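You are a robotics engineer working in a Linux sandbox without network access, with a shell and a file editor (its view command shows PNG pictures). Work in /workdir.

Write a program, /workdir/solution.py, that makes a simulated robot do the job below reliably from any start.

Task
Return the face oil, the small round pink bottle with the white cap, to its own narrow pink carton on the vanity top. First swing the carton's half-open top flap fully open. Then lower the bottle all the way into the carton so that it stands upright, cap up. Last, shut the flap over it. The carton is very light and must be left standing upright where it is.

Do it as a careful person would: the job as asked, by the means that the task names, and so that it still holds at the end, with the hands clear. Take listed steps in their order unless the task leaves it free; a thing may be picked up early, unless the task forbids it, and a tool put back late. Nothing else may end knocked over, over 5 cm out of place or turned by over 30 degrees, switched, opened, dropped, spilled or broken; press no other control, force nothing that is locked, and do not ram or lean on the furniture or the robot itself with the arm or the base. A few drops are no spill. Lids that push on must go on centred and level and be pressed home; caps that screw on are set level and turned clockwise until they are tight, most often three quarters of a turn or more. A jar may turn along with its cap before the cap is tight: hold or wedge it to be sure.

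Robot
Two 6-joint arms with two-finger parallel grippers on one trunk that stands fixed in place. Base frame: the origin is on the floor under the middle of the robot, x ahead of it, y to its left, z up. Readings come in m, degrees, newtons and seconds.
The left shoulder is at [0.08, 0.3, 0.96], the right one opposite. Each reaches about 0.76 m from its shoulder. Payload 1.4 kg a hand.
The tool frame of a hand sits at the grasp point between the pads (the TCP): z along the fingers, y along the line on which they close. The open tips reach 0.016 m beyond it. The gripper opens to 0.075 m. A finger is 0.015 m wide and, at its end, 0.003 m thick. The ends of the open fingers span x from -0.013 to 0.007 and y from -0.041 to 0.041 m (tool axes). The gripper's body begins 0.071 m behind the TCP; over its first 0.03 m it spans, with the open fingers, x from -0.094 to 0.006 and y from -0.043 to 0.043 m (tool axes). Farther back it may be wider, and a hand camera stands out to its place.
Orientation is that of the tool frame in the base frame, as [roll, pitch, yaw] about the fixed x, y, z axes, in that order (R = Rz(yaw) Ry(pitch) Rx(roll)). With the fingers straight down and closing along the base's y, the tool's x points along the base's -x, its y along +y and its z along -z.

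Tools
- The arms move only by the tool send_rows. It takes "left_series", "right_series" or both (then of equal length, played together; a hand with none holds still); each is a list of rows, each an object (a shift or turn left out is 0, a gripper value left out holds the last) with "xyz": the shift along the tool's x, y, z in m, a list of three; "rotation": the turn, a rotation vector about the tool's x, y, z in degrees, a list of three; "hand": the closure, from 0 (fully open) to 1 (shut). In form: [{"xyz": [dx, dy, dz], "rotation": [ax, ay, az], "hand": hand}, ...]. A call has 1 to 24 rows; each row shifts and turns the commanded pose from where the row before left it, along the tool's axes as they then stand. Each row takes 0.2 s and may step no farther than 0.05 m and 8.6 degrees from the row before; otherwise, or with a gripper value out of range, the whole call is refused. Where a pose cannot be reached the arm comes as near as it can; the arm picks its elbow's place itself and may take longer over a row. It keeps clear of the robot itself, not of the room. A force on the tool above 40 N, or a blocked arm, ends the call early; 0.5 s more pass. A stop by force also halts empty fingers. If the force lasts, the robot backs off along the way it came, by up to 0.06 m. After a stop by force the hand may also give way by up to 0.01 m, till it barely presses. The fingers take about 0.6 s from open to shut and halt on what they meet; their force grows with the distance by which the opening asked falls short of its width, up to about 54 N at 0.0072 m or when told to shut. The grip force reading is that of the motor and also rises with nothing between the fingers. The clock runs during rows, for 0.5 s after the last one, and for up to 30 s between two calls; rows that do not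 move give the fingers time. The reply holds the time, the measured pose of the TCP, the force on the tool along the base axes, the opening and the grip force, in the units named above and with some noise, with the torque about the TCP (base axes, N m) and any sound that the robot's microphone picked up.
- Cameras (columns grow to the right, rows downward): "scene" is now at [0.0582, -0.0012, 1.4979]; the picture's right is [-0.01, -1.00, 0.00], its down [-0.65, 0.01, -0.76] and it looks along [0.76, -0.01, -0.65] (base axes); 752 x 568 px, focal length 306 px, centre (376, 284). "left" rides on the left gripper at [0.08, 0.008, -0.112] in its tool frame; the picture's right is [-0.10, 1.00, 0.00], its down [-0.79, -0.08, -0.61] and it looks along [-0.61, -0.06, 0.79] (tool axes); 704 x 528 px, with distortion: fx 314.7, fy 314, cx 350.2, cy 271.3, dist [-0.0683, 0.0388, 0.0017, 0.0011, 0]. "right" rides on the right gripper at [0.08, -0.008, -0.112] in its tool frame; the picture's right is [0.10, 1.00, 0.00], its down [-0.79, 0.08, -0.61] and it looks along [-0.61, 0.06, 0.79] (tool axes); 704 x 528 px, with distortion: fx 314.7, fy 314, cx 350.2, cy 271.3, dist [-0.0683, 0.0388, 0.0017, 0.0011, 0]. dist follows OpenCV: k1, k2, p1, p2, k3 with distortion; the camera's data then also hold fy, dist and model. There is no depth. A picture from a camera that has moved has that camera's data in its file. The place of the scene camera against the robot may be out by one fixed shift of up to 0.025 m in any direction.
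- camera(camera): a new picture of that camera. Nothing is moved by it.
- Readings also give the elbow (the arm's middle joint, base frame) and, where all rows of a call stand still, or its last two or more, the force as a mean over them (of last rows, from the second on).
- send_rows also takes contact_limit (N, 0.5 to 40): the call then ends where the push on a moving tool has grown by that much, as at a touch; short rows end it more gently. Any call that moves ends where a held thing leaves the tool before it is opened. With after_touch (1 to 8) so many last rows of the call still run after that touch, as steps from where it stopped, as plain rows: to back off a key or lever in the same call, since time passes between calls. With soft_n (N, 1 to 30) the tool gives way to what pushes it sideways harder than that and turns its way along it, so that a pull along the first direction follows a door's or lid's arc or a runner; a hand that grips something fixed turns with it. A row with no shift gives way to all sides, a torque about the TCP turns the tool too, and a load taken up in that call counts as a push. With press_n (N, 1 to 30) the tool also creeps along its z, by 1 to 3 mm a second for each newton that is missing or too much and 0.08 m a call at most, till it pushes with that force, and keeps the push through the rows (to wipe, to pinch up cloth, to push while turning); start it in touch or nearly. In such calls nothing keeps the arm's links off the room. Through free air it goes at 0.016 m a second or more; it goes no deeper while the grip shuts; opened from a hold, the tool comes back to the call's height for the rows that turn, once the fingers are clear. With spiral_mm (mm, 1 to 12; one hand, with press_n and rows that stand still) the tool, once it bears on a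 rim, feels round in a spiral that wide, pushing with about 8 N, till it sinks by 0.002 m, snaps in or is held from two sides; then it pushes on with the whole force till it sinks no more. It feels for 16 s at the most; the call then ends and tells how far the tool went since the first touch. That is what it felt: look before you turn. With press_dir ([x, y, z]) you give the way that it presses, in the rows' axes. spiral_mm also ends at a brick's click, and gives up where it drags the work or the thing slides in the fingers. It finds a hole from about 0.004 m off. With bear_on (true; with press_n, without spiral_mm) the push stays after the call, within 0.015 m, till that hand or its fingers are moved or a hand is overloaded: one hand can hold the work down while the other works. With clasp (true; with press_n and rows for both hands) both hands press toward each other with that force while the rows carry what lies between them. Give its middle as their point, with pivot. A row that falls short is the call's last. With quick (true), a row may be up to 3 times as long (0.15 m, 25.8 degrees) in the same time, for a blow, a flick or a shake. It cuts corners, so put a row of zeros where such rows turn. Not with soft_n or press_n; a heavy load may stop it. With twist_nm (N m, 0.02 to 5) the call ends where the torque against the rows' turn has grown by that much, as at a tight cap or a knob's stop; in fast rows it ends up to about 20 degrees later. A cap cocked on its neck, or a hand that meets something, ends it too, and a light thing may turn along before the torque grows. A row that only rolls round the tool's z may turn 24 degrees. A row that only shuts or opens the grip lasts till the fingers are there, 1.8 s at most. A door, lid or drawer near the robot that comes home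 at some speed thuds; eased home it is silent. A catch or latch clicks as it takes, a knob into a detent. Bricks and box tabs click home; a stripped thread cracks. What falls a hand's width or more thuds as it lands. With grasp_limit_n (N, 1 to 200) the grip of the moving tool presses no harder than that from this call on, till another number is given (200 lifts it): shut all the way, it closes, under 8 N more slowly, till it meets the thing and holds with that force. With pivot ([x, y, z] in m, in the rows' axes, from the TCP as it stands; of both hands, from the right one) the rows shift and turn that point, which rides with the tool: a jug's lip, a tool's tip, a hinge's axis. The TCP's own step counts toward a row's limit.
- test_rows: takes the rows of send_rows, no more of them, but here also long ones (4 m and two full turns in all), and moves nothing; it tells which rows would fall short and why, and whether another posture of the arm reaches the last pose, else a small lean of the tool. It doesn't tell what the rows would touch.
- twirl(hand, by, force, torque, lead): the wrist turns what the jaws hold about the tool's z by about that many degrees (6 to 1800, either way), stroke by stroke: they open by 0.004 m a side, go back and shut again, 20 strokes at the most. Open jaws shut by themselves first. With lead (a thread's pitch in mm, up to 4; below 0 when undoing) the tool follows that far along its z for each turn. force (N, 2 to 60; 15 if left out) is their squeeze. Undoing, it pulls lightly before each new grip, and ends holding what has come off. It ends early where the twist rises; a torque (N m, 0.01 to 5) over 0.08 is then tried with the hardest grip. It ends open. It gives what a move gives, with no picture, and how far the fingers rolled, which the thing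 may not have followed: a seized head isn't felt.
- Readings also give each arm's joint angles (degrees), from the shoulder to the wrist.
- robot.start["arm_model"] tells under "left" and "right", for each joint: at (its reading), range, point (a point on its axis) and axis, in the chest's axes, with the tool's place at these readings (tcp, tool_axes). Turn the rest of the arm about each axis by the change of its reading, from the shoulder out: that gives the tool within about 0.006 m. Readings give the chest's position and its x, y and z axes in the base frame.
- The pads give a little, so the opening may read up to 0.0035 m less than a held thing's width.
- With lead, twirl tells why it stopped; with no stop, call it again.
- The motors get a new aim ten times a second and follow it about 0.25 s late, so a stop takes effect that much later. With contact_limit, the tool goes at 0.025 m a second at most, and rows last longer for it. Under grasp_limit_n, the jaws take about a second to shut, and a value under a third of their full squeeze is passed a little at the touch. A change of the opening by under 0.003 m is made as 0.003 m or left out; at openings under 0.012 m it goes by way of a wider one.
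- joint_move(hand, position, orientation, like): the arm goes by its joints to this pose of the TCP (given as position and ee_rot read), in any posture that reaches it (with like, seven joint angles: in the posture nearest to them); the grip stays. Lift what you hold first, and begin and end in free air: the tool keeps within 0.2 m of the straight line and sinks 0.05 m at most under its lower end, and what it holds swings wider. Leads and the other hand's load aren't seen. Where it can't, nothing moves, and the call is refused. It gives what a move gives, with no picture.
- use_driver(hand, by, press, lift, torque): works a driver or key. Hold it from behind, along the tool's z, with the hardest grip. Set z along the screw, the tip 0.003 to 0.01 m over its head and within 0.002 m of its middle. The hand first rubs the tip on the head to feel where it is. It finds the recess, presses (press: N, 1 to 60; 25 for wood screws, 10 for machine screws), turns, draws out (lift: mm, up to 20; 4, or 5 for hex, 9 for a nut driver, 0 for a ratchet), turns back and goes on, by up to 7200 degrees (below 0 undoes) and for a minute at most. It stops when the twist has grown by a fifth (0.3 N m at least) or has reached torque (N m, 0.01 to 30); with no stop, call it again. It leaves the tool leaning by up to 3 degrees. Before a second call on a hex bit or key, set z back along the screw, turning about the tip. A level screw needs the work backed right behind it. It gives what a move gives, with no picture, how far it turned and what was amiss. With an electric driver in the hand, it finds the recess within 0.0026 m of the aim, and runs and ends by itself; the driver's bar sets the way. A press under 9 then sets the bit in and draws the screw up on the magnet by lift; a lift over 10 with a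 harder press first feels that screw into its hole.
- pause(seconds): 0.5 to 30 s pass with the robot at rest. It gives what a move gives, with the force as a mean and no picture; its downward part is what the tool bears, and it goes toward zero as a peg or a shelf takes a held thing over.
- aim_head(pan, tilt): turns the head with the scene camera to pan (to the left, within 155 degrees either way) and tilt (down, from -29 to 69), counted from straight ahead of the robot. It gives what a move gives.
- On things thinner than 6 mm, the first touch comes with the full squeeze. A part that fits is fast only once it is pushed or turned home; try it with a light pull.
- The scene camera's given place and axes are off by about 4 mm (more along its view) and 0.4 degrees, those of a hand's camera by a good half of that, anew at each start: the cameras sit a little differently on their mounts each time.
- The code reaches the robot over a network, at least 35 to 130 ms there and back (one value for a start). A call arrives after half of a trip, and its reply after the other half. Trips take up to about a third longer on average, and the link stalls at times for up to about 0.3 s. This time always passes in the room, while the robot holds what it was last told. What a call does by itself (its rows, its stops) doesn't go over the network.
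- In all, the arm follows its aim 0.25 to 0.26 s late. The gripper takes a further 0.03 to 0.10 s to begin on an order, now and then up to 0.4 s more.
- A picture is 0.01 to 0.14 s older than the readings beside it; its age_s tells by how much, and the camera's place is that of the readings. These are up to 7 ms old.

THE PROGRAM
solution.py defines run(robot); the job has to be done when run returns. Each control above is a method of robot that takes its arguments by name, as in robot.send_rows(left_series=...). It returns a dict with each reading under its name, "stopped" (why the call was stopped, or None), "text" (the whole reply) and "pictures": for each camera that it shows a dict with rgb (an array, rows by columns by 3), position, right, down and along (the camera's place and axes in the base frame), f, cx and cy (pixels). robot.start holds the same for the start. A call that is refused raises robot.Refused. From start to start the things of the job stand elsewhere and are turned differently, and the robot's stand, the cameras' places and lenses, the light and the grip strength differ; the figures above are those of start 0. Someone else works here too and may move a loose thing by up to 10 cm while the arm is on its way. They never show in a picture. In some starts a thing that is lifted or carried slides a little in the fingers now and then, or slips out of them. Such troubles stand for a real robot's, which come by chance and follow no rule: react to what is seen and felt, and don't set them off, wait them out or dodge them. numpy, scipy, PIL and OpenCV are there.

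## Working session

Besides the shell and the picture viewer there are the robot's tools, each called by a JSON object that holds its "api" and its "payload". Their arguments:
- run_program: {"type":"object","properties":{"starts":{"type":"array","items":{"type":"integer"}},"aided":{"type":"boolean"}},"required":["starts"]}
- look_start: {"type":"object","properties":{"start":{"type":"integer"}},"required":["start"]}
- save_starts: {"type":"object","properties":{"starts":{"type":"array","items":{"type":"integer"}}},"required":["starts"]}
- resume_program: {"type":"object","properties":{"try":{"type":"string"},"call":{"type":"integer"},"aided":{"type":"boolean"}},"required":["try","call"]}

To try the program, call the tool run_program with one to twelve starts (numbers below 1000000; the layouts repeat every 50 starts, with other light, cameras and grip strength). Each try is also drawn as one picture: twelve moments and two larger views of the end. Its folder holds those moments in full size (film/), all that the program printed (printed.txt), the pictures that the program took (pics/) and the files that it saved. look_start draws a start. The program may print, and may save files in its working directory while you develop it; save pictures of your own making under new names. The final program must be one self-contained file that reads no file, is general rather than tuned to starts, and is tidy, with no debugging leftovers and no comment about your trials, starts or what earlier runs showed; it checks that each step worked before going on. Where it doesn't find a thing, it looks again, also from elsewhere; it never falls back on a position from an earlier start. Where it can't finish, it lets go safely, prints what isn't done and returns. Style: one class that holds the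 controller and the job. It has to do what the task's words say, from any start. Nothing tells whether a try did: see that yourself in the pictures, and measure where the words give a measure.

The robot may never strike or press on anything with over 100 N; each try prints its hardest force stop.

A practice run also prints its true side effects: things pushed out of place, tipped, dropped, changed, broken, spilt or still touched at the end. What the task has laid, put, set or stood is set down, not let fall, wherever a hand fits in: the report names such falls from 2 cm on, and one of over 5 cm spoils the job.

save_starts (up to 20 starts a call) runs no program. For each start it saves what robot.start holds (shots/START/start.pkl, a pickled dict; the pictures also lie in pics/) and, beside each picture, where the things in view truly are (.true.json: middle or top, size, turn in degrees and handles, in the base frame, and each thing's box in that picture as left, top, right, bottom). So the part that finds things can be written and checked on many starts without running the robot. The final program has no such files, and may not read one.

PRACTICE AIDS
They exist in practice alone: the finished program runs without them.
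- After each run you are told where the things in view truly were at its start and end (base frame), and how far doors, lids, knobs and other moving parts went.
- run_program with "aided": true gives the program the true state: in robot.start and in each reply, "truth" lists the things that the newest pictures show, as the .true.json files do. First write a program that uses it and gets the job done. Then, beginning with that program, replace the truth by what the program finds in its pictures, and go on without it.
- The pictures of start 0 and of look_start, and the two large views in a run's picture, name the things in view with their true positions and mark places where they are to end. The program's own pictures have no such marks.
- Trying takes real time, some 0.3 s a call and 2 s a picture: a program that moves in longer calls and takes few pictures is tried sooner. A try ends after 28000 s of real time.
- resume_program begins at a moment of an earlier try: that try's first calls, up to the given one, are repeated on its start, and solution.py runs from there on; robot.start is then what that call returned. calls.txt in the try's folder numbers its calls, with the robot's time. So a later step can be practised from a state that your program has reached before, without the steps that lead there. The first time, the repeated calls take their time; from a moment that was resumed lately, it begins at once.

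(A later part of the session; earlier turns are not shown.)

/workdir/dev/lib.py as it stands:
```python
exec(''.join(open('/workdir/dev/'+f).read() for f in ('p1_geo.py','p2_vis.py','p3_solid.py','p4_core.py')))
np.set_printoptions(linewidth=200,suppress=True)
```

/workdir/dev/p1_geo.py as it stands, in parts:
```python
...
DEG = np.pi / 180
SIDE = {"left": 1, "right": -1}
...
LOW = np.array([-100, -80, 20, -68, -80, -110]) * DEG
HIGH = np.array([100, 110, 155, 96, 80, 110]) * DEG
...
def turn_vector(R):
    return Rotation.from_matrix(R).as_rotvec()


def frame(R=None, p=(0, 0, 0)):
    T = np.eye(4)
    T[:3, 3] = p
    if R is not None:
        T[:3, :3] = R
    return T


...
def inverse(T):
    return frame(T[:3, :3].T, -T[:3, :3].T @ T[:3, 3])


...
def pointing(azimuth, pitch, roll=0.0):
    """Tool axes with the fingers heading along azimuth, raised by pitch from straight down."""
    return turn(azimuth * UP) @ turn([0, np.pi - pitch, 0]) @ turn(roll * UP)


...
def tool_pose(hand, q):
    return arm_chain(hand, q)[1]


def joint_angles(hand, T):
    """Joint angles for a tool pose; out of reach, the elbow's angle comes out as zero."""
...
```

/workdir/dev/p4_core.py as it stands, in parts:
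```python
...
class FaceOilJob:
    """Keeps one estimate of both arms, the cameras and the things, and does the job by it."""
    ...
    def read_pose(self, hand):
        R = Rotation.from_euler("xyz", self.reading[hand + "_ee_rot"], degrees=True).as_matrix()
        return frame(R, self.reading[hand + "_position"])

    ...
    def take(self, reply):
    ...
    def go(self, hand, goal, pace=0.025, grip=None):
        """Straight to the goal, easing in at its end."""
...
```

View /workdir/m.png

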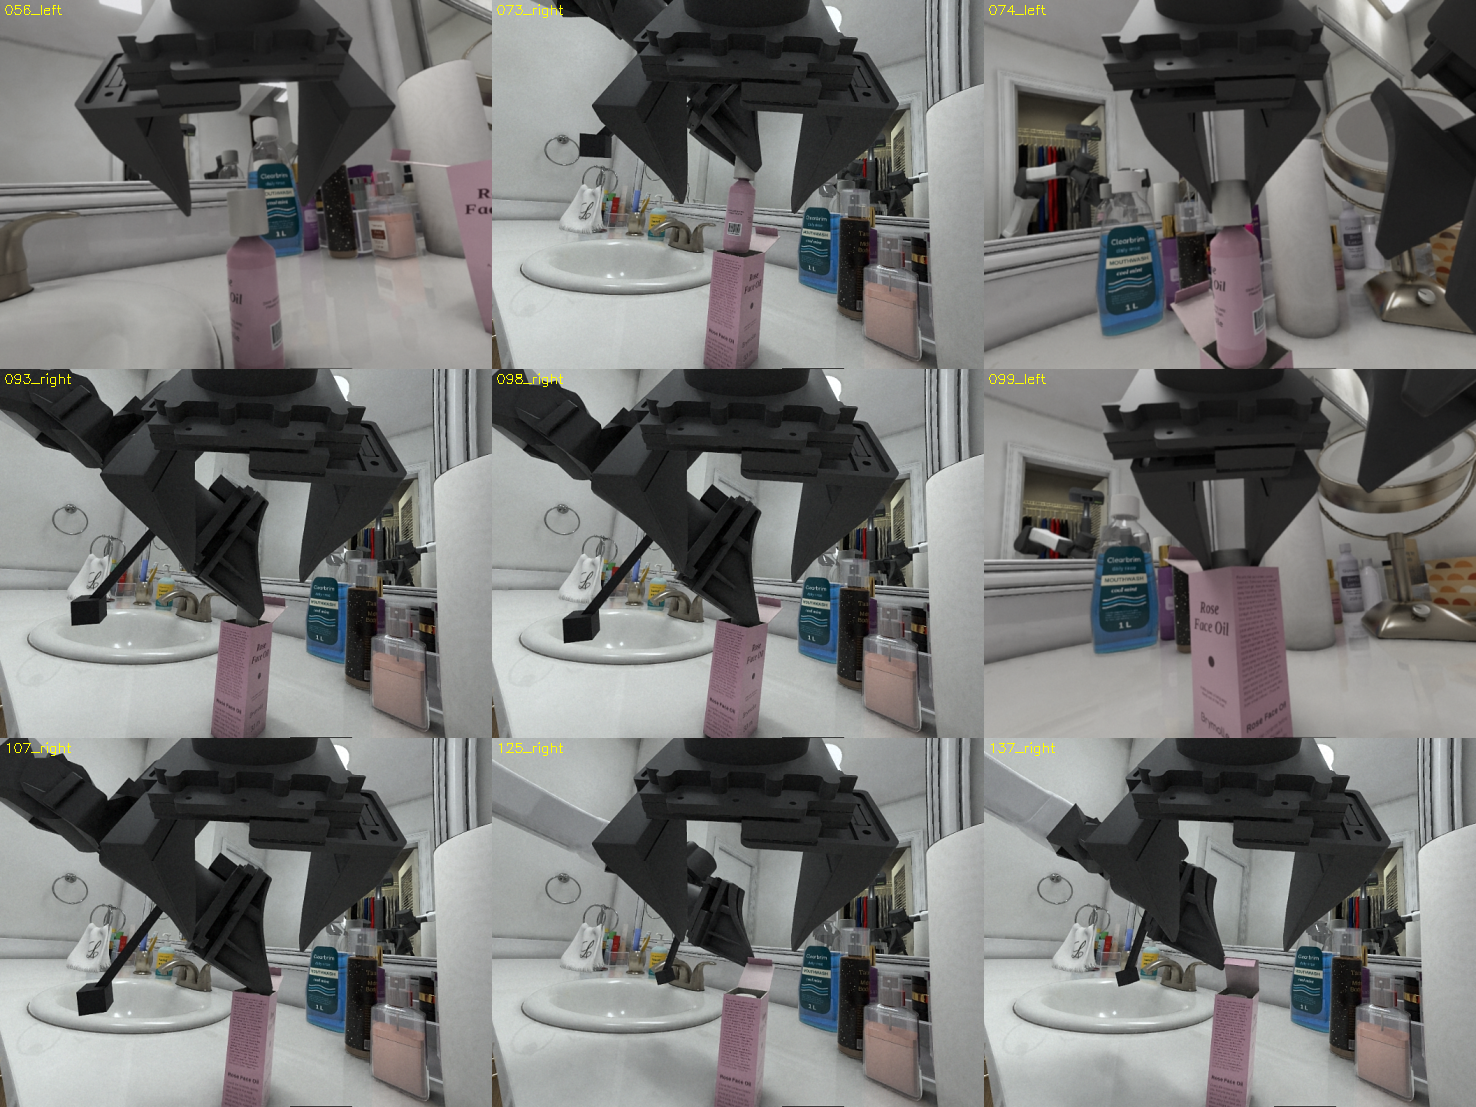

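```bash
cd /workdir/dev; cat > e7.py <<'EOF'
import pickle
def run(robot):
    s=FaceOilJob(robot); L=[]
    for h,sg in SIDE.items(): s.go(h,frame(pointing(-10*sg*DEG,30*DEG),[0.28,0.27*sg,1.08]))
    rng=np.random.default_rng(1)
    def cmd(h,qs,tag):
        arm=s.arms[h]; rows=[]; pose=arm.aim
        for q in qs:
            T=tool_pose(h,q); st=inverse(pose)@T; pose=T
            rows.append({"xyz": st[:3,3].tolist(),"rotation":(turn_vector(st[:3,:3])/DEG).tolist()})
        s.take(robot.send_rows(**{h+'_series':rows})); arm.aim=pose
        L.append((h,tag,s.reading['time'],np.array(qs),arm.angles.copy(),s.reading[h+'_joint angles'],s.reading[h+'_ft_force'],s.reading['stopped']))
    def wait(h,t):
        s.take(robot.pause(seconds=t)); arm=s.arms[h]
        L.append((h,'wait',s.reading['time'],joint_angles(h,arm.aim)[None],arm.angles.copy(),s.reading[h+'_joint angles'],s.reading[h+'_ft_force'],None))
    h='left'
    s.go(h,frame(pointing(-30*DEG,62*DEG),[0.52,0.05,1.11])); q=joint_angles(h,s.arms[h].aim)
    wait(h,1); wait(h,3)
    for d in (1,-1):
        for i in range(14):
            q=q+d*0.15*DEG; cmd(h,[q],'stair')
        for t in(.5,1,4): wait(h,t)
    for k in range(45):
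        while 1:
            T=frame(pointing(rng.uniform(-55,-10)*DEG,rng.uniform(50,75)*DEG),[rng.uniform(.42,.56),rng.uniform(.0,.2),rng.uniform(1.07,1.13)])
            g=joint_angles(h,T)
            if g[2]>28*DEG and (g>LOW+.1).all() and (g<HIGH-.1).all(): break
        if k%3: g=q+rng.choice([-1,1],6)*rng.uniform(1.5,2.5,6)*DEG
        n=int(np.abs(g-q).max()/(3*DEG))+1
        if k%3==2: n=6
        qs=list(np.linspace(q,g,n+1)[1:]); q=g
        cmd(h,qs,'move%d'%(k%3)); wait(h,.5)
    pickle.dump(L,open('log.pkl','wb'))
EOF
cat p1_geo.py p2_vis.py p3_solid.py p4_core.py e7.py > ../solution.py
```

```text
(no output)
```

{"api": "run_program", "payload": {"starts": [0,53,107]}}

```text
start 0: the program ran to its end; ended at 188 s after 129 calls; force stops 0; side effects: none; picture: runs/011_start0/film.png
truly, at the start (base frame, m): face oil box flap middle [0.521, -0.036, 1.009], turned to 45.0 degrees (shut 0.0, open 160.0); face oil bottle middle [0.581, 0.128, 0.922], turned 168.0 degrees; oil box top [0.517, -0.036, 0.882], turned -85.0 degrees; mirror cord middle [0.441, -0.467, 0.887]; mirror light knob middle [0.509, -0.365, 0.918], turned to 0.0 degrees (shut 0.0, open 90.0); makeup mirror middle [0.538, -0.408, 1.03], turned -146.0 degrees; right vanity drawer middle [0.572, -0.383, 0.752], slid to 0.0 (shut 0.0, open 0.36); tissue box middle [0.466, -0.58, 0.936], turned -90.0 degrees; face oil cap middle [0.581, 0.128, 0.971], turned 168.0 degrees; face oil box middle [0.517, -0.036, 0.936], turned -85.0 degrees; mirror plug middle [0.592, -0.501, 0.888], turned -108.0 degrees; paper towel roll middle [0.635, -0.25, 1.021], turned 110.0 degrees; rose mist bottle middle [0.664, -0.392, 0.933], turned -125.0 degrees; cat toy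 pack middle [0.556, -0.588, 0.964], turned -98.0 degrees; rose mist cap middle [0.664, -0.392, 0.992], turned -125.0 degrees; makeup mirror head middle [0.538, -0.408, 1.173], turned to 37.0 degrees (shut -20.0, open 200.0)
truly, at the end (base frame, m): face oil box flap middle [0.521, -0.036, 1.009], turned to 45.0 degrees (shut 0.0, open 160.0); face oil bottle middle [0.581, 0.128, 0.922], turned 168.0 degrees; oil box top [0.517, -0.036, 0.882], turned -85.0 degrees; face oil cap middle [0.581, 0.128, 0.971], turned 168.0 degrees; face oil box middle [0.517, -0.036, 0.936], turned -85.0 degrees; mirror light knob middle [0.509, -0.365, 0.918], turned to 0.0 degrees (shut 0.0, open 90.0); makeup mirror head middle [0.538, -0.408, 1.173], turned to 37.0 degrees (shut -20.0, open 200.0); mirror cord middle [0.441, -0.467, 0.887]; makeup mirror middle [0.538, -0.408, 1.03], turned -146.0 degrees; black body mist cap middle [0.743, -0.11, 1.062], turned -102.0 degrees; black body mist spray button middle [0.743, -0.11, 1.068], slid to -0.0 (shut 0.0, open 0.005); mouthwash cap middle [0.828, -0.031, 1.128], turned -104.0 degrees; paper towel roll middle [0.635, -0.25, 1.021], turned 110.0 degrees; black body mist bottle middle [0.743, -0.11, 0.968], turned -102.0 degrees; mouthwash bottle middle [0.828, -0.031, 1.009], turned -104.0 degrees; pink lotion spray button middle [0.688, -0.164, 1.006], slid to -0.0 (shut 0.0, open 0.005)
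truly, parts that move: face oil box flap turns from 0 (shut) to 160 (open) degrees: 45 at the start, 45 to 45 on the way, 45 at the end; mirror light knob turns from 0 (shut) to 90 (open) degrees: 0 at the start, 0 to 0 on the way, 0 at the end; right vanity drawer slides from 0 (shut) to 360 (open) mm: 0 at the start, 0 to 0 on the way, 0 at the end; makeup mirror head turns from -20 (shut) to 200 (open) degrees: 37 at the start, 37 to 37 on the way, 37 at the end; pink lotion spray button slides from 0 (shut) to 5 (open) mm: -0 at the start, -0 to -0 on the way, -0 at the end; cold tap lever turns from 0 (shut) to 75 (open) degrees: 0 at the start, 0 to 0 on the way, 0 at the end; black body mist spray button slides from 0 (shut) to 5 (open) mm: -0 at the start, -0 to -0 on the way, -0 at the end

start 53: the program ran to its end; ended at 188 s after 129 calls; force stops 0; side effects: none; picture: runs/011_start53/film.png
truly, at the start (base frame, m): face oil box flap middle [0.507, -0.018, 1.009], turned to 45.0 degrees (shut 0.0, open 160.0); face oil bottle middle [0.542, 0.114, 0.922], turned -177.0 degrees; oil box top [0.51, -0.015, 0.882], turned 133.0 degrees; mirror cord middle [0.391, -0.417, 0.887]; makeup mirror middle [0.488, -0.358, 1.03], turned -146.0 degrees; right vanity drawer middle [0.522, -0.333, 0.752], slid to 0.0 (shut 0.0, open 0.36); tissue box middle [0.416, -0.53, 0.936], turned -90.0 degrees; face oil cap middle [0.542, 0.114, 0.971], turned -177.0 degrees; mirror plug middle [0.542, -0.451, 0.888], turned -108.0 degrees; face oil box middle [0.51, -0.015, 0.936], turned 133.0 degrees; paper towel roll middle [0.585, -0.2, 1.021], turned 110.0 degrees; rose mist bottle middle [0.614, -0.342, 0.933], turned -125.0 degrees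; rose mist cap middle [0.614, -0.342, 0.992], turned -125.0 degrees; cat toy pack middle [0.506, -0.538, 0.964], turned -98.0 degrees; catnip tube middle [0.55, -0.503, 0.938], turned -120.0 degrees; makeup mirror head middle [0.488, -0.358, 1.173], turned to 37.0 degrees (shut -20.0, open 200.0)
truly, at the end (base frame, m): face oil box flap middle [0.507, -0.018, 1.009], turned to 45.0 degrees (shut 0.0, open 160.0); face oil bottle middle [0.542, 0.114, 0.922], turned -177.0 degrees; oil box top [0.51, -0.015, 0.882], turned 133.0 degrees; face oil cap middle [0.542, 0.114, 0.971], turned -177.0 degrees; face oil box middle [0.51, -0.015, 0.936], turned 133.0 degrees; makeup mirror head middle [0.488, -0.358, 1.173], turned to 37.0 degrees (shut -20.0, open 200.0); mirror light knob middle [0.459, -0.315, 0.918], turned to 0.0 degrees (shut 0.0, open 90.0); mirror cord middle [0.391, -0.417, 0.887]; makeup mirror middle [0.488, -0.358, 1.03], turned -146.0 degrees; black body mist cap middle [0.693, -0.06, 1.062], turned -102.0 degrees; black body mist spray button middle [0.693, -0.06, 1.068], slid to -0.0 (shut 0.0, open 0.005); mouthwash cap middle [0.778, 0.019, 1.128], turned -104.0 degrees; black body mist bottle middle [0.693, -0.06, 0.968], turned -102.0 degrees; mouthwash bottle middle [0.778, 0.019, 1.009], turned -104.0 degrees; pink lotion spray button middle [0.638, -0.114, 1.006], slid to -0.0 (shut 0.0, open 0.005); pink lotion cap middle [0.638, -0.114, 0.998], turned -96.0 degrees
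truly, parts that move: face oil box flap turns from 0 (shut) to 160 (open) degrees: 45 at the start, 45 to 45 on the way, 45 at the end; right vanity drawer slides from 0 (shut) to 360 (open) mm: 0 at the start, 0 to 0 on the way, 0 at the end; makeup mirror head turns from -20 (shut) to 200 (open) degrees: 37 at the start, 37 to 37 on the way, 37 at the end; eye wash box flap turns from 0 (shut) to 160 (open) degrees: -0 at the start, -0 to -0 on the way, -0 at the end; black body mist spray button slides from 0 (shut) to 5 (open) mm: -0 at the start, -0 to -0 on the way, -0 at the end; pink lotion spray button slides from 0 (shut) to 5 (open) mm: -0 at the start, -0 to -0 on the way, -0 at the end; cold tap lever turns from 0 (shut) to 75 (open) degrees: 0 at the start, 0 to 0 on the way, 0 at the end; mirror light knob turns from 0 (shut) to 90 (open) degrees: 0 at the start, 0 to 0 on the way, 0 at the end

start 107: the program ran to its end; ended at 180 s after 129 calls; force stops 0; side effects: none; picture: runs/011_start107/film.png
truly, at the start (base frame, m): face oil box flap middle [0.475, -0.028, 1.009], turned to 45.0 degrees (shut 0.0, open 160.0); face oil bottle middle [0.627, 0.117, 0.922], turned 160.0 degrees; oil box top [0.475, -0.024, 0.882], turned -175.0 degrees; mirror cord middle [0.441, -0.467, 0.887]; makeup mirror middle [0.538, -0.408, 1.03], turned -146.0 degrees; right vanity drawer middle [0.572, -0.383, 0.752], slid to 0.0 (shut 0.0, open 0.36); tissue box middle [0.466, -0.58, 0.936], turned -90.0 degrees; face oil box middle [0.475, -0.024, 0.936], turned -175.0 degrees; mirror plug middle [0.592, -0.501, 0.888], turned -108.0 degrees; paper towel roll middle [0.635, -0.25, 1.021], turned 110.0 degrees; rose mist bottle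 middle [0.664, -0.392, 0.933], turned -125.0 degrees; face oil cap middle [0.627, 0.117, 0.971], turned 160.0 degrees; cat toy pack middle [0.556, -0.588, 0.964], turned -98.0 degrees; rose mist cap middle [0.664, -0.392, 0.992], turned -125.0 degrees; makeup mirror head middle [0.538, -0.408, 1.173], turned to 37.0 degrees (shut -20.0, open 200.0); catnip tube middle [0.6, -0.553, 0.938], turned -120.0 degrees
truly, at the end (base frame, m): face oil box flap middle [0.475, -0.028, 1.009], turned to 45.0 degrees (shut 0.0, open 160.0); face oil bottle middle [0.627, 0.117, 0.922], turned 160.0 degrees; oil box top [0.475, -0.024, 0.882], turned -175.0 degrees; face oil cap middle [0.627, 0.117, 0.971], turned 160.0 degrees; face oil box middle [0.475, -0.024, 0.936], turned -175.0 degrees; mirror light knob middle [0.509, -0.365, 0.918], turned to 0.0 degrees (shut 0.0, open 90.0); makeup mirror head middle [0.538, -0.408, 1.173], turned to 37.0 degrees (shut -20.0, open 200.0); mirror cord middle [0.441, -0.467, 0.887]; makeup mirror middle [0.538, -0.408, 1.03], turned -146.0 degrees; black body mist cap middle [0.743, -0.11, 1.062], turned -102.0 degrees; black body mist spray button middle [0.743, -0.11, 1.068], slid to -0.0 (shut 0.0, open 0.005); cold tap lever middle [0.802, 0.336, 0.949], turned to 0.0 degrees (shut 0.0, open 75.0); mouthwash cap middle [0.828, -0.031, 1.128], turned -104.0 degrees; paper towel roll middle [0.635, -0.25, 1.021], turned 110.0 degrees; black body mist bottle middle [0.743, -0.11, 0.968], turned -102.0 degrees; mouthwash bottle middle [0.828, -0.031, 1.009], turned -104.0 degrees
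truly, parts that move: face oil box flap turns from 0 (shut) to 160 (open) degrees: 45 at the start, 45 to 45 on the way, 45 at the end; right vanity drawer slides from 0 (shut) to 360 (open) mm: 0 at the start, 0 to 0 on the way, 0 at the end; makeup mirror head turns from -20 (shut) to 200 (open) degrees: 37 at the start, 37 to 37 on the way, 37 at the end; night light switch slides from 0 (shut) to 10 (open) mm: 0 at the start, 0 to 0 on the way, 0 at the end; pink lotion spray button slides from 0 (shut) to 5 (open) mm: -0 at the start, -0 to -0 on the way, -0 at the end; black body mist spray button slides from 0 (shut) to 5 (open) mm: -0 at the start, -0 to -0 on the way, -0 at the end; cold tap lever turns from 0 (shut) to 75 (open) degrees: 0 at the start, 0 to 0 on the way, 0 at the end; mirror light knob turns from 0 (shut) to 90 (open) degrees: 0 at the start, 0 to 0 on the way, 0 at the end
```

```bash
cd /workdir/dev; cat > t2.py <<'EOF'
from lib import *
import pickle,glob
for f in sorted(glob.glob('../runs/011_start*/log.pkl'))[:2]:
    L=pickle.load(open(f,'rb')); print(f); q0=L[0][4]
    for h,tag,t,qs,q,ja,F,st in L[:36]:
        print(tag,t,((qs[-1]-q)/DEG).round(2),((q-q0)/DEG).round(2),st or '')
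EOF
python3 t2.py
```

```text
../runs/011_start0/log.pkl
wait 12.0 [-0.16  0.48 -0.04 -0.91  0.4   0.41] [0. 0. 0. 0. 0. 0.] 
wait 15.6 [-0.1   0.53 -0.08 -0.72  0.46  0.39] [-0.05 -0.05  0.04 -0.18 -0.06  0.02] 
stair 16.4 [-0.06  0.66  0.12 -0.5   0.42  0.49] [ 0.05 -0.03 -0.01 -0.26  0.13  0.07] 
stair 17.2 [-0.    0.63  0.19 -0.2   0.42  0.45] [ 0.15  0.14  0.07 -0.4   0.28  0.25] 
stair 18.1 [ 0.1   0.66 -0.04 -0.04  0.6   0.33] [ 0.19  0.27  0.45 -0.41  0.26  0.53] 
stair 18.9 [ 0.19  0.69 -0.04  0.06  0.31  0.39] [ 0.26  0.39  0.6  -0.37  0.69  0.62] 
stair 19.9 [ 0.11  0.82 -0.61  0.45  0.02  0.21] [ 0.48  0.4   1.32 -0.6   1.13  0.94] 
stair 20.7 [ 0.17  0.66 -0.5   0.44  0.18  0.4 ] [ 0.57  0.71  1.36 -0.45  1.12  0.91] 
stair 21.5 [ 0.12  0.84 -0.35  0.57  0.23  0.55] [ 0.77  0.69  1.36 -0.43  1.22  0.91] 
stair 22.3 [ 0.22  0.8  -0.41  0.22  0.23  0.38] [0.82 0.88 1.57 0.08 1.37 1.23] 
stair 23.1 [ 0.15  0.68 -0.15 -0.09  0.18  0.48] [1.04 1.15 1.46 0.53 1.57 1.27] 
stair 23.9 [ 0.08  0.79 -0.13  0.22  0.03  0.2 ] [1.27 1.18 1.59 0.37 1.87 1.7 ] 
stair 24.7 [ 0.11  0.82 -0.11  0.32  0.07  0.32] [1.39 1.3  1.72 0.42 1.98 1.73] 
stair 25.6 [ 0.21  0.92 -0.22  0.49  0.28  0.48] [1.43 1.36 1.98 0.41 1.92 1.72] 
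stair 26.4 [ 0.29  0.95 -0.29  0.66  0.35  0.36] [1.5  1.47 2.2  0.38 2.01 1.99] 
stair 27.2 [0.36 0.81 0.04 0.03 0.47 0.41] [1.58 1.76 2.02 1.17 2.03 2.1 ] 
wait 28.3 [0.35 0.82 0.02 0.03 0.46 0.4 ] [1.59 1.75 2.04 1.16 2.04 2.1 ] 
wait 29.9 [0.34 0.81 0.02 0.05 0.46 0.4 ] [1.6  1.77 2.04 1.15 2.05 2.11] 
wait 34.5 [ 0.31  0.81 -0.03  0.09  0.43  0.38] [1.63 1.77 2.09 1.1  2.07 2.12] 
stair 35.3 [ 0.12  0.61 -0.16 -0.03  0.23  0.26] [1.67 1.82 2.07 1.07 2.13 2.09] 
stair 36.1 [ 0.07  0.49 -0.36 -0.07  0.07  0.12] [1.57 1.78 2.12 0.96 2.13 2.09] 
stair 37.0 [ 0.06  0.24 -0.21 -0.3   0.05 -0.  ] [1.44 1.89 1.82 1.04 2.   2.06] 
stair 37.8 [-0.11  0.17 -0.49 -0.2  -0.22 -0.15] [1.45 1.81 1.96 0.8  2.12 2.05] 
stair 38.6 [-0.17  0.05 -0.58 -0.04 -0.3  -0.27] [1.36 1.78 1.89 0.49 2.05 2.03] 
stair 39.4 [ 0.01 -0.09 -0.58 -0.03  0.18 -0.12] [1.03 1.77 1.74 0.33 1.42 1.73] 
stair 40.2 [-0.09 -0.28 -0.27  0.2  -0.05 -0.2 ] [ 0.98  1.81  1.28 -0.06  1.5   1.65] 
stair 41.0 [-0.23 -0.42 -0.36 -0.02 -0.28 -0.39] [0.97 1.8  1.22 0.01 1.58 1.7 ] 
stair 42.0 [-0.16 -0.54  0.03 -0.04 -0.06 -0.03] [ 0.75  1.77  0.68 -0.12  1.22  1.18] 
stair 42.8 [-0.22 -0.47 -0.26  0.04 -0.15 -0.12] [ 0.66  1.55  0.82 -0.34  1.15  1.12] 
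stair 43.6 [-0.26 -0.61 -0.29 -0.14 -0.39 -0.26] [ 0.55  1.53  0.7  -0.31  1.24  1.11] 
stair 44.7 [-0.16 -0.57 -0.12  0.1  -0.17 -0.14] [ 0.3   1.35  0.38 -0.71  0.87  0.85] 
stair 45.7 [-0.21 -0.7  -0.12 -0.12 -0.25 -0.19] [ 0.2   1.33  0.23 -0.64  0.8   0.75] 
stair 46.7 [-0.26 -0.74  0.33 -0.37 -0.4  -0.37] [ 0.1   1.22 -0.37 -0.53  0.8   0.77] 
wait 47.9 [-0.23 -0.72  0.24 -0.3  -0.29 -0.3 ] [ 0.07  1.2  -0.28 -0.61  0.69  0.71] 
wait 49.5 [-0.22 -0.71  0.24 -0.32 -0.28 -0.3 ] [ 0.06  1.19 -0.28 -0.59  0.68  0.71] 
wait 54.1 [-0.18 -0.69  0.25 -0.33 -0.25 -0.28] [ 0.02  1.17 -0.29 -0.57  0.65  0.69] 
../runs/011_start107/log.pkl
wait 11.8 [-0.07  0.5  -0.21 -0.08  0.36  0.33] [0. 0. 0. 0. 0. 0.] 
wait 15.3 [-0.05  0.5  -0.22 -0.06  0.37  0.34] [-0.01  0.01  0.01 -0.02 -0.01 -0.01] 
stair 16.1 [ 0.05  0.65 -0.12  0.14  0.44  0.23] [ 0.03  0.01  0.06 -0.07  0.07  0.25] 
stair 16.8 [ 0.02  0.66 -0.06  0.31  0.29  0.43] [ 0.22  0.14  0.15 -0.08  0.37  0.2 ] 
stair 17.6 [0.19 0.81 0.08 0.37 0.52 0.35] [ 0.2   0.15  0.16 -0.    0.29  0.43] 
stair 18.3 [0.28 0.72 0.11 0.08 0.37 0.3 ] [0.25 0.39 0.28 0.45 0.59 0.63] 
stair 19.1 [ 0.24  0.81 -0.24  0.29  0.13  0.09] [0.44 0.45 0.78 0.39 0.98 0.99] 
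stair 19.9 [ 0.33  0.88 -0.25  0.37  0.34  0.2 ] [0.51 0.53 0.94 0.45 0.92 1.03] 
stair 20.6 [ 0.4   0.55  0.12 -0.13  0.44  0.31] [0.58 1.   0.72 1.1  0.97 1.07] 
stair 21.4 [0.4  0.78 0.05 0.16 0.56 0.39] [0.73 0.92 0.94 0.96 1.   1.15] 
stair 22.1 [ 0.23  0.81 -0.02  0.35  0.4   0.15] [1.05 1.04 1.16 0.93 1.31 1.53] 
stair 22.9 [0.2  0.58 0.18 0.13 0.39 0.26] [1.23 1.43 1.11 1.3  1.47 1.57] 
stair 23.6 [0.31 0.77 0.12 0.34 0.34 0.28] [1.27 1.39 1.32 1.24 1.67 1.7 ] 
stair 24.4 [0.34 0.65 0.18 0.13 0.39 0.42] [1.39 1.65 1.41 1.59 1.77 1.71] 
stair 25.4 [ 0.21  0.8  -0.13  0.34  0.18  0.18] [1.67 1.66 1.87 1.54 2.12 2.1 ] 
stair 26.1 [ 0.3   0.58 -0.07 -0.26  0.32  0.26] [1.74 2.02 1.96 2.28 2.14 2.17] 
wait 27.2 [ 0.25  0.56 -0.02 -0.39  0.28  0.28] [1.78 2.05 1.91 2.42 2.18 2.15] 
wait 28.7 [ 0.25  0.62 -0.16 -0.21  0.26  0.29] [1.79 1.99 2.05 2.23 2.19 2.15] 
wait 33.3 [ 0.24  0.59 -0.11 -0.24  0.26  0.28] [1.79 2.01 2.   2.26 2.2  2.15] 
stair 34.0 [ 0.06  0.38 -0.09 -0.5   0.08  0.11] [1.83 2.08 1.83 2.37 2.23 2.17] 
stair 34.8 [ 0.    0.21 -0.22 -0.14  0.   -0.  ] [1.73 2.09 1.81 1.86 2.16 2.13] 
stair 35.5 [ 0.07  0.06 -0.3  -0.25 -0.04 -0.13] [1.52 2.1  1.74 1.82 2.05 2.12] 
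stair 36.3 [-0.15 -0.04 -0.35  0.04 -0.29 -0.22] [1.59 2.05 1.64 1.38 2.15 2.05] 
stair 37.0 [-0.24 -0.2  -0.22 -0.28 -0.5  -0.33] [1.53 2.05 1.36 1.55 2.21 2.02] 
stair 37.8 [ 0.11 -0.32 -0.31  0.21  0.16 -0.21] [1.02 2.02 1.3  0.91 1.39 1.75] 
stair 38.6 [-0.01 -0.41 -0.42  0.07  0.03 -0.34] [0.99 1.97 1.26 0.91 1.37 1.72] 
stair 39.4 [-0.09 -0.62 -0.31 -0.29 -0.17 -0.4 ] [0.92 2.02 1.   1.11 1.43 1.64] 
stair 40.1 [-0.09 -0.74 -0.58 -0.15 -0.29 -0.51] [0.77 1.99 1.12 0.82 1.39 1.59] 
stair 41.0 [-0.06 -0.81 -0.02 -0.46 -0.05 -0.38] [0.59 1.92 0.41 0.99 1.01 1.31] 
stair 41.7 [-0.15 -0.94 -0.03 -0.58 -0.25 -0.54] [0.54 1.89 0.27 0.95 1.05 1.32] 
stair 42.5 [-0.08 -0.6  -0.07 -0.12 -0.16 -0.06] [0.31 1.41 0.16 0.35 0.82 0.69] 
stair 43.3 [-0.19 -0.52 -0.29  0.26 -0.38 -0.21] [ 0.28  1.17  0.23 -0.19  0.89  0.69] 
stair 44.0 [-0.23 -0.64 -0.47  0.02 -0.43 -0.31] [ 0.17  1.15  0.26 -0.09  0.79  0.64] 
wait 45.1 [-0.19 -0.66 -0.45  0.01 -0.4  -0.29] [ 0.12  1.16  0.24 -0.09  0.75  0.62] 
wait 46.6 [-0.18 -0.67 -0.38 -0.04 -0.38 -0.29] [ 0.11  1.18  0.17 -0.04  0.74  0.62] 
wait 51.2 [-0.13 -0.66 -0.36  0.03 -0.34 -0.26] [ 0.06  1.17  0.15 -0.1   0.7   0.59] 
```

```bash
cd /workdir/dev; cat > t2.py <<'EOF'
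from lib import *
import pickle,glob
for f in sorted(glob.glob('../runs/011_start*/log.pkl'))[2:]:
    L=pickle.load(open(f,'rb')); print(f); q0=L[0][4]
    for h,tag,t,qs,q,ja,F,st in L[:36]:
        ja=np.delete(ja,2); A=tool_pose(h,qs[-1]); B=tool_pose(h,q)
        print(tag,ja,(q/DEG).round(1),((A[:3,3]-B[:3,3])*1e3).round(1),(turn_vector(A[:3,:3]@B[:3,:3].T)/DEG).round(1),F)
EOF
python3 t2.py
```

```text
../runs/011_start53/log.pkl
wait [28.3 14.1 79.3 25.  88.7 -0.8] [-28.3  14.   65.8  38.7   1.3   0.8] [ 2.4 -4.1  1. ] [-0.3 -0.5 -0.9] [-3.0, 2.5, -2.4]
wait [28.3 14.1 79.3 25.  88.7 -0.8] [-28.3  14.1  65.6  38.7   1.4   0.8] [ 2.3 -3.9  0.8] [-0.3 -0.5 -0.8] [-3.3, 1.9, -2.7]
stair [28.2 14.2 79.3 24.5 88.1 -0.9] [-28.2  14.   65.8  38.1   2.    1. ] [ 2.  -1.2 -3.2] [ 0.3  0.2 -0.2] [0.0, 1.7, 0.5]
stair [28.1 14.2 79.5 24.3 87.9 -0.9] [-28.1  14.2  65.8  38.    2.    0.9] [ 1.3 -0.5 -4.8] [ 0.6  0.5 -0.4] [-3.1, 1.8, -1.3]
stair [28.1 14.4 79.5 24.4 87.9 -1.2] [-28.1  14.3  66.   38.    2.1   1.2] [ 1.4  0.3 -6.1] [ 0.5  0.8 -0.3] [1.2, -1.4, 4.1]
stair [28.  14.5 79.7 24.4 87.9 -1.5] [-28.   14.4  66.1  38.    2.2   1.5] [ 1.3  0.6 -6.9] [ 0.5  1.  -0.2] [0.1, 0.0, 1.4]
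stair [27.9 14.6 79.8 24.7 87.5 -1.6] [-27.9  14.5  66.3  38.3   2.5   1.6] [ 2.1  1.1 -6.9] [ 0.5  0.9 -0.1] [-0.3, -0.7, 1.8]
stair [27.8 15.  79.9 24.8 87.5 -1.6] [-27.8  14.8  66.5  38.3   2.6   1.6] [ 1.6  1.7 -5.8] [ 0.6  0.8 -0.2] [-1.6, 0.1, 0.1]
stair [27.7 15.1 80.  25.1 87.4 -1.6] [-27.7  15.   66.5  38.7   2.6   1.6] [ 2.2  2.3 -5.4] [ 0.5  0.6 -0.2] [-1.4, -0.6, 0.9]
stair [27.6 15.1 80.  25.1 87.2 -2.1] [-27.5  15.   66.5  38.7   2.9   2.1] [ 1.6  2.1 -7.7] [ 0.5  1.  -0. ] [-1.0, -1.4, 1.7]
stair [27.5 15.2 80.4 25.2 87.2 -2.1] [-27.5  15.   66.9  38.9   2.9   2.2] [ 2.7  2.3 -7.1] [ 0.5  0.9 -0.1] [-0.5, -0.2, 2.4]
stair [27.3 15.6 80.5 25.4 87.1 -2.1] [-27.2  15.5  67.   39.1   2.9   2.2] [ 1.4  1.7 -4.7] [ 0.4  0.6 -0.3] [-2.0, -0.3, -0.2]
stair [27.2 15.7 80.9 25.2 86.9 -2.6] [-27.2  15.6  67.4  38.9   3.1   2.6] [ 1.3  2.2 -4.5] [ 0.2  0.9 -0.1] [0.5, -1.0, 2.1]
stair [27.1 15.9 81.  25.8 86.9 -2.6] [-27.1  15.8  67.4  39.5   3.1   2.6] [ 2.3  2.  -3.6] [ 0.1  0.6 -0.3] [-3.7, 1.9, -1.4]
stair [26.7 15.8 81.  25.8 86.3 -2.9] [-26.7  15.8  67.4  39.5   3.6   2.9] [ 1.4  1.5 -6.3] [ 0.4  0.9 -0.1] [-0.4, -0.9, 1.2]
stair [26.6 16.1 81.2 26.1 86.3 -2.9] [-26.6  16.   67.7  39.7   3.7   2.9] [ 1.8  1.  -4.1] [ 0.3  0.5 -0.3] [-2.5, -0.1, -1.8]
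wait [26.6 16.1 81.2 26.1 86.4 -2.9] [-26.6  16.   67.7  39.8   3.6   2.9] [ 2.   1.3 -4.2] [ 0.3  0.5 -0.3] [-0.3, -0.5, 0.8]
wait [26.6 16.1 81.2 26.1 86.4 -2.9] [-26.6  16.   67.8  39.7   3.7   2.9] [ 1.9  1.1 -4. ] [ 0.3  0.5 -0.3] [-1.9, 0.9, 0.1]
wait [26.6 16.2 81.2 26.1 86.4 -2.9] [-26.6  16.   67.8  39.7   3.7   2.9] [ 1.8  1.  -3.9] [ 0.3  0.5 -0.3] [-1.3, 0.7, -0.6]
stair [26.6 16.1 81.2 26.  86.4 -2.9] [-26.6  16.   67.7  39.6   3.5   2.8] [ 1.6  0.2 -1.5] [ 0.   0.3 -0.3] [0.2, -0.2, 0.5]
stair [26.8 16.2 81.2 26.  86.4 -2.8] [-26.8  16.   67.6  39.7   3.6   2.9] [2.1 0.3 1.2] [-0.2 -0.1 -0. ] [-3.9, 3.1, -3.0]
stair [26.7 16.1 81.2 25.9 86.4 -2.8] [-26.7  16.   67.7  39.4   3.7   2.8] [ 1.3 -0.9  3.7] [-0.3 -0.3  0. ] [-0.6, 0.3, -0.1]
stair [26.9 16.2 81.1 25.9 86.5 -2.8] [-26.8  16.   67.6  39.5   3.6   2.8] [ 1.6 -1.   5.7] [-0.5 -0.6  0.2] [-5.4, 3.1, -4.5]
stair [26.9 16.1 80.8 25.6 86.4 -2.7] [-26.9  16.1  67.2  39.3   3.6   2.7] [ 0.4 -1.3  5.7] [-0.4 -0.6  0.1] [4.1, -0.5, 0.5]
stair [27.  16.1 80.7 25.1 86.5 -2.6] [-26.9  16.   67.1  38.8   3.6   2.7] [-0.7 -1.2  6.1] [-0.4 -0.4  0.3] [3.4, -0.1, 1.3]
stair [27.1 16.1 80.3 25.4 86.5 -2.6] [-27.1  16.1  66.6  39.1   3.4   2.6] [-0.6 -1.   7. ] [-0.6 -0.7  0.4] [-2.2, 2.5, -2.9]
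stair [27.2 16.1 80.3 25.3 86.7 -2.2] [-27.3  16.   66.7  39.    3.2   2.2] [-0.3 -1.   9.5] [-0.6 -1.1  0.1] [-3.1, 2.3, -4.4]
stair [27.4 16.  80.2 25.2 86.8 -2.2] [-27.3  15.9  66.7  38.8   3.2   2.2] [-0.4 -1.2 10.2] [-0.6 -1.1  0.3] [3.3, -0.8, -0.6]
stair [27.4 15.8 79.9 24.9 87.  -1.9] [-27.4  15.7  66.3  38.6   3.    1.9] [-1.4 -1.4  7.9] [-0.4 -0.8  0.1] [4.8, -2.0, 3.2]
stair [27.7 15.8 79.7 24.9 87.1 -1.9] [-27.7  15.7  66.2  38.6   2.9   1.9] [-0.9 -1.   9.9] [-0.7 -1.1  0.3] [1.7, 0.2, 0.0]
stair [27.7 15.6 79.6 24.7 87.2 -1.6] [-27.7  15.5  66.   38.3   2.7   1.5] [-1.6 -1.7  9.2] [-0.5 -1.   0. ] [2.8, -1.1, 0.0]
stair [27.8 15.6 79.2 24.8 87.3 -1.6] [-27.8  15.5  65.6  38.4   2.7   1.6] [-1.7 -1.3  9.6] [-0.6 -1.1  0.3] [0.5, 0.5, -2.2]
stair [28.2 15.5 78.9 24.7 87.8 -1.4] [-28.2  15.4  65.3  38.4   2.1   1.4] [-1.6 -0.6  9.4] [-0.8 -1.   0.1] [4.1, -1.4, -0.5]
wait [28.2 15.5 78.9 24.7 87.9 -1.4] [-28.2  15.4  65.3  38.4   2.1   1.4] [-1.7 -0.6  9.4] [-0.8 -1.   0.1] [2.2, 0.3, -1.2]
wait [28.2 15.5 78.9 24.7 87.9 -1.4] [-28.2  15.4  65.3  38.4   2.1   1.4] [-1.6 -0.5  9.3] [-0.8 -1.   0.1] [1.8, -0.4, -0.6]
wait [28.2 15.5 78.9 24.7 87.8 -1.4] [-28.2  15.4  65.3  38.3   2.1   1.4] [-1.6 -0.5  8.8] [-0.8 -1.   0.1] [2.8, -0.5, -2.1]
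```

```bash
cd /workdir/dev; cat > t3.py <<'EOF'
from lib import *
import pickle,glob
for f in sorted(glob.glob('../runs/011_start*/log.pkl')):
    L=pickle.load(open(f,'rb')); print(f)
    D=[]
    for i in range(36,len(L),2):
        h,tag,t,qs,q,ja,F,st=L[i]; qw=L[i+1][4]; prev=L[i-1][3][-1]
        D.append((int(tag[-1]),(qs[-1]-prev)/DEG,(qs[-1]-q)/DEG,(qs[-1]-qw)/DEG,q,len(qs)))
    k=np.array([d[0] for d in D]); dq=np.array([d[1] for d in D]); e=np.array([d[2] for d in D]); ew=np.array([d[3] for d in D])
    print('settle rms',(e-ew).std(0).round(2))
    for kind in range(3):
        print(' kind',kind,' '.join('J%d %+.2f±%.2f %+.2f±%.2f |'%(j+1,*[fn(ew[(k==kind)&(sg*dq[:,j]>1.4),j]) for sg in(-1,1) for fn in(np.mean,np.std)]) for j in range(6)))
EOF
python3 t3.py 2>&1 | grep -v Warn
```

```text
../runs/011_start0/log.pkl
settle rms [0.04 0.05 0.07 0.07 0.09 0.03]
 kind 0 J1 -0.12±0.12 +0.30±0.06 | J2 -0.60±0.16 +0.52±0.16 | J3 -0.70±0.45 +0.39±0.27 | J4 -0.34±0.31 +0.58±0.29 | J5 -0.14±0.24 +0.44±0.21 | J6 -0.24±0.12 +0.38±0.04 |
 kind 1 J1 -0.19±0.13 +0.17±0.12 | J2 -0.65±0.34 +0.60±0.16 | J3 -0.63±0.35 -0.21±0.24 | J4 -0.19±0.32 +0.63±0.35 | J5 -0.30±0.15 +0.26±0.14 | J6 -0.15±0.16 +0.38±0.08 |
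 kind 2 J1 -0.17±0.15 +0.23±0.12 | J2 -0.59±0.25 +0.44±0.13 | J3 -0.65±0.21 +0.07±0.23 | J4 -0.06±0.23 +0.70±0.36 | J5 -0.28±0.31 +0.42±0.20 | J6 -0.18±0.12 +0.46±0.06 |
../runs/011_start107/log.pkl
settle rms [0.08 0.05 0.07 0.14 0.08 0.05]
 kind 0 J1 -0.09±0.09 +0.28±0.11 | J2 -0.55±0.12 +0.79±0.25 | J3 -0.93±0.41 +0.26±0.20 | J4 -0.17±0.19 +0.75±0.30 | J5 -0.33±0.17 +0.36±0.26 | J6 -0.29±0.13 +0.32±0.08 |
 kind 1 J1 -0.07±0.09 +0.25±0.15 | J2 -0.65±0.33 +0.55±0.20 | J3 -0.65±0.42 +0.30±0.32 | J4 -0.12±0.34 +0.42±0.21 | J5 -0.31±0.15 +0.40±0.21 | J6 -0.20±0.15 +0.33±0.11 |
 kind 2 J1 -0.06±0.15 +0.33±0.07 | J2 -0.60±0.15 +0.56±0.19 | J3 -0.70±0.17 +0.12±0.18 | J4 -0.09±0.19 +0.76±0.12 | J5 -0.28±0.14 +0.38±0.12 | J6 -0.35±0.11 +0.36±0.13 |
../runs/011_start53/log.pkl
settle rms [0.03 0.04 0.07 0.07 0.06 0.04]
 kind 0 J1 -0.11±0.15 +0.35±0.14 | J2 -0.51±0.17 +0.64±0.20 | J3 -1.01±0.39 +0.31±0.27 | J4 -0.24±0.38 +0.76±0.25 | J5 -0.26±0.32 +0.53±0.14 | J6 -0.34±0.15 +0.26±0.15 |
 kind 1 J1 -0.10±0.21 +0.37±0.20 | J2 -0.75±0.31 +0.56±0.35 | J3 -0.58±0.55 -0.12±0.30 | J4 -0.53±0.34 +0.74±0.34 | J5 -0.32±0.31 +0.53±0.21 | J6 -0.36±0.15 +0.26±0.16 |
 kind 2 J1 -0.13±0.10 +0.33±0.15 | J2 -0.58±0.13 +0.47±0.19 | J3 -0.60±0.22 -0.03±0.32 | J4 -0.05±0.26 +0.73±0.18 | J5 -0.26±0.18 +0.51±0.23 | J6 -0.42±0.13 +0.29±0.18 |
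```

```bash
cd /workdir/dev; cat > e8.py <<'EOF'
import pickle
def run(robot):
    s=FaceOilJob(robot); L=[]
    for h,sg in SIDE.items():
        s.go(h,frame(pointing(-10*sg*DEG,30*DEG),[0.28,0.27*sg,1.08]))
        r=robot.joint_move(hand=h,position=s.reading[h+'_position'],orientation=s.reading[h+'_ee_rot'],like=s.reading[h+'_joint angles']); s.arms[h].aim=s.read_pose(h); s.take(r); print(r['text'][:300])
    rng=np.random.default_rng(1)
    LAG=np.array([[-.2,-.6,-.55,-.3,-.35,-.3],[.2,.55,.2,.5,.35,.3]])*DEG
    def cmd(h,qs,tag,goal):
        arm=s.arms[h]; rows=[]; pose=arm.aim; before=arm.angles.copy(); a0=joint_angles(h,pose)
        for q in qs:
            T=tool_pose(h,q); st=inverse(pose)@T; pose=T
            rows.append({"xyz": st[:3,3].tolist(),"rotation":(turn_vector(st[:3,:3])/DEG).tolist()})
        s.take(robot.send_rows(**{h+'_series':rows})); arm.aim=pose
        L.append((h,tag,before,a0,np.array(qs),goal,arm.angles.copy(),s.reading['stopped']))
    for h,sg in SIDE.items():
      for T0 in(frame(pointing(-30*sg*DEG,62*DEG),[0.50,0.08*sg,1.11]),frame(pointing(-60*sg*DEG,68*DEG),[0.50,0.1*sg,1.08])):
        s.go(h,T0)
        for k in range(40):
            style=k%4; arm=s.arms[h]; at=arm.angles.copy(); aim=joint_angles(h,arm.aim)
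            d=rng.normal(size=3); d*=rng.choice([.003,.007,.015])/np.linalg.norm(d); P=tool_pose(h,at)[:3,3]
            if (P+d-T0[:3,3])@d>0 and np.linalg.norm(P-T0[:3,3])>.01: d=-d
            g=joint_angles(h,frame(T0[:3,:3],P+d)); mv=np.abs(g-at)>.06*DEG; lag=LAG[(g>at)*1,np.arange(6)]
            pre=np.where(mv,at+lag,aim); end=np.where(mv,g+lag,aim); n=np.linalg.norm(d)
            if style==0: qs=[pre]+list(np.linspace(pre,end,int(n/.004)+2)[1:])
            if style==1: qs=list(np.linspace(aim,pre,5)[1:])+list(np.linspace(pre,end,int(n/.002)+2)[1:])
            if style==2: qs=list(np.linspace(aim,end,int(n/.004)+4)[1:])
            if style==3: qs=list(np.linspace(aim,end,int(n/.0015)+10)[1:])
            cmd(h,qs,style,g)
      s.go(h,frame(pointing(-10*sg*DEG,30*DEG),[0.28,0.27*sg,1.08]))
    pickle.dump(L,open('log.pkl','wb'))
EOF
cat p1_geo.py p2_vis.py p3_solid.py p4_core.py e8.py > ../solution.py
cat > t4.py <<'EOF'
from lib import *
import pickle,glob,sys
A=[]
for f in sorted(glob.glob('../runs/012_start*/log.pkl')):
    A+=pickle.load(open(f,'rb'))
for st in range(4):
    L=[e for e in A if e[1]==st]
    m=np.array([(tool_pose(e[0],e[6])-tool_pose(e[0],e[5]))[:3,3] for e in L])*1e3
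    dq=np.array([e[5]-e[2] for e in L])/DEG; lag=np.array([e[4][-1]-e[6] for e in L])/DEG
    print(st,'rms',np.sqrt((m**2).mean(0)).round(2),'max',np.abs(m).max(0).round(1))
    print('   ',' '.join('J%d %+.2f±%.2f %+.2f±%.2f |'%(j+1,*[fn(lag[(sg*dq[:,j]>.3),j]) for sg in(-1,1) for fn in(np.mean,np.std)]) for j in range(6)))
    still=np.abs(dq)<.06; mv=np.array([e[6]-e[2] for e in L])/DEG; print('    idle joints move',[round(mv[still[:,j],j].std(),2) for j in range(6)])
EOF
```

```text
(no output)
```

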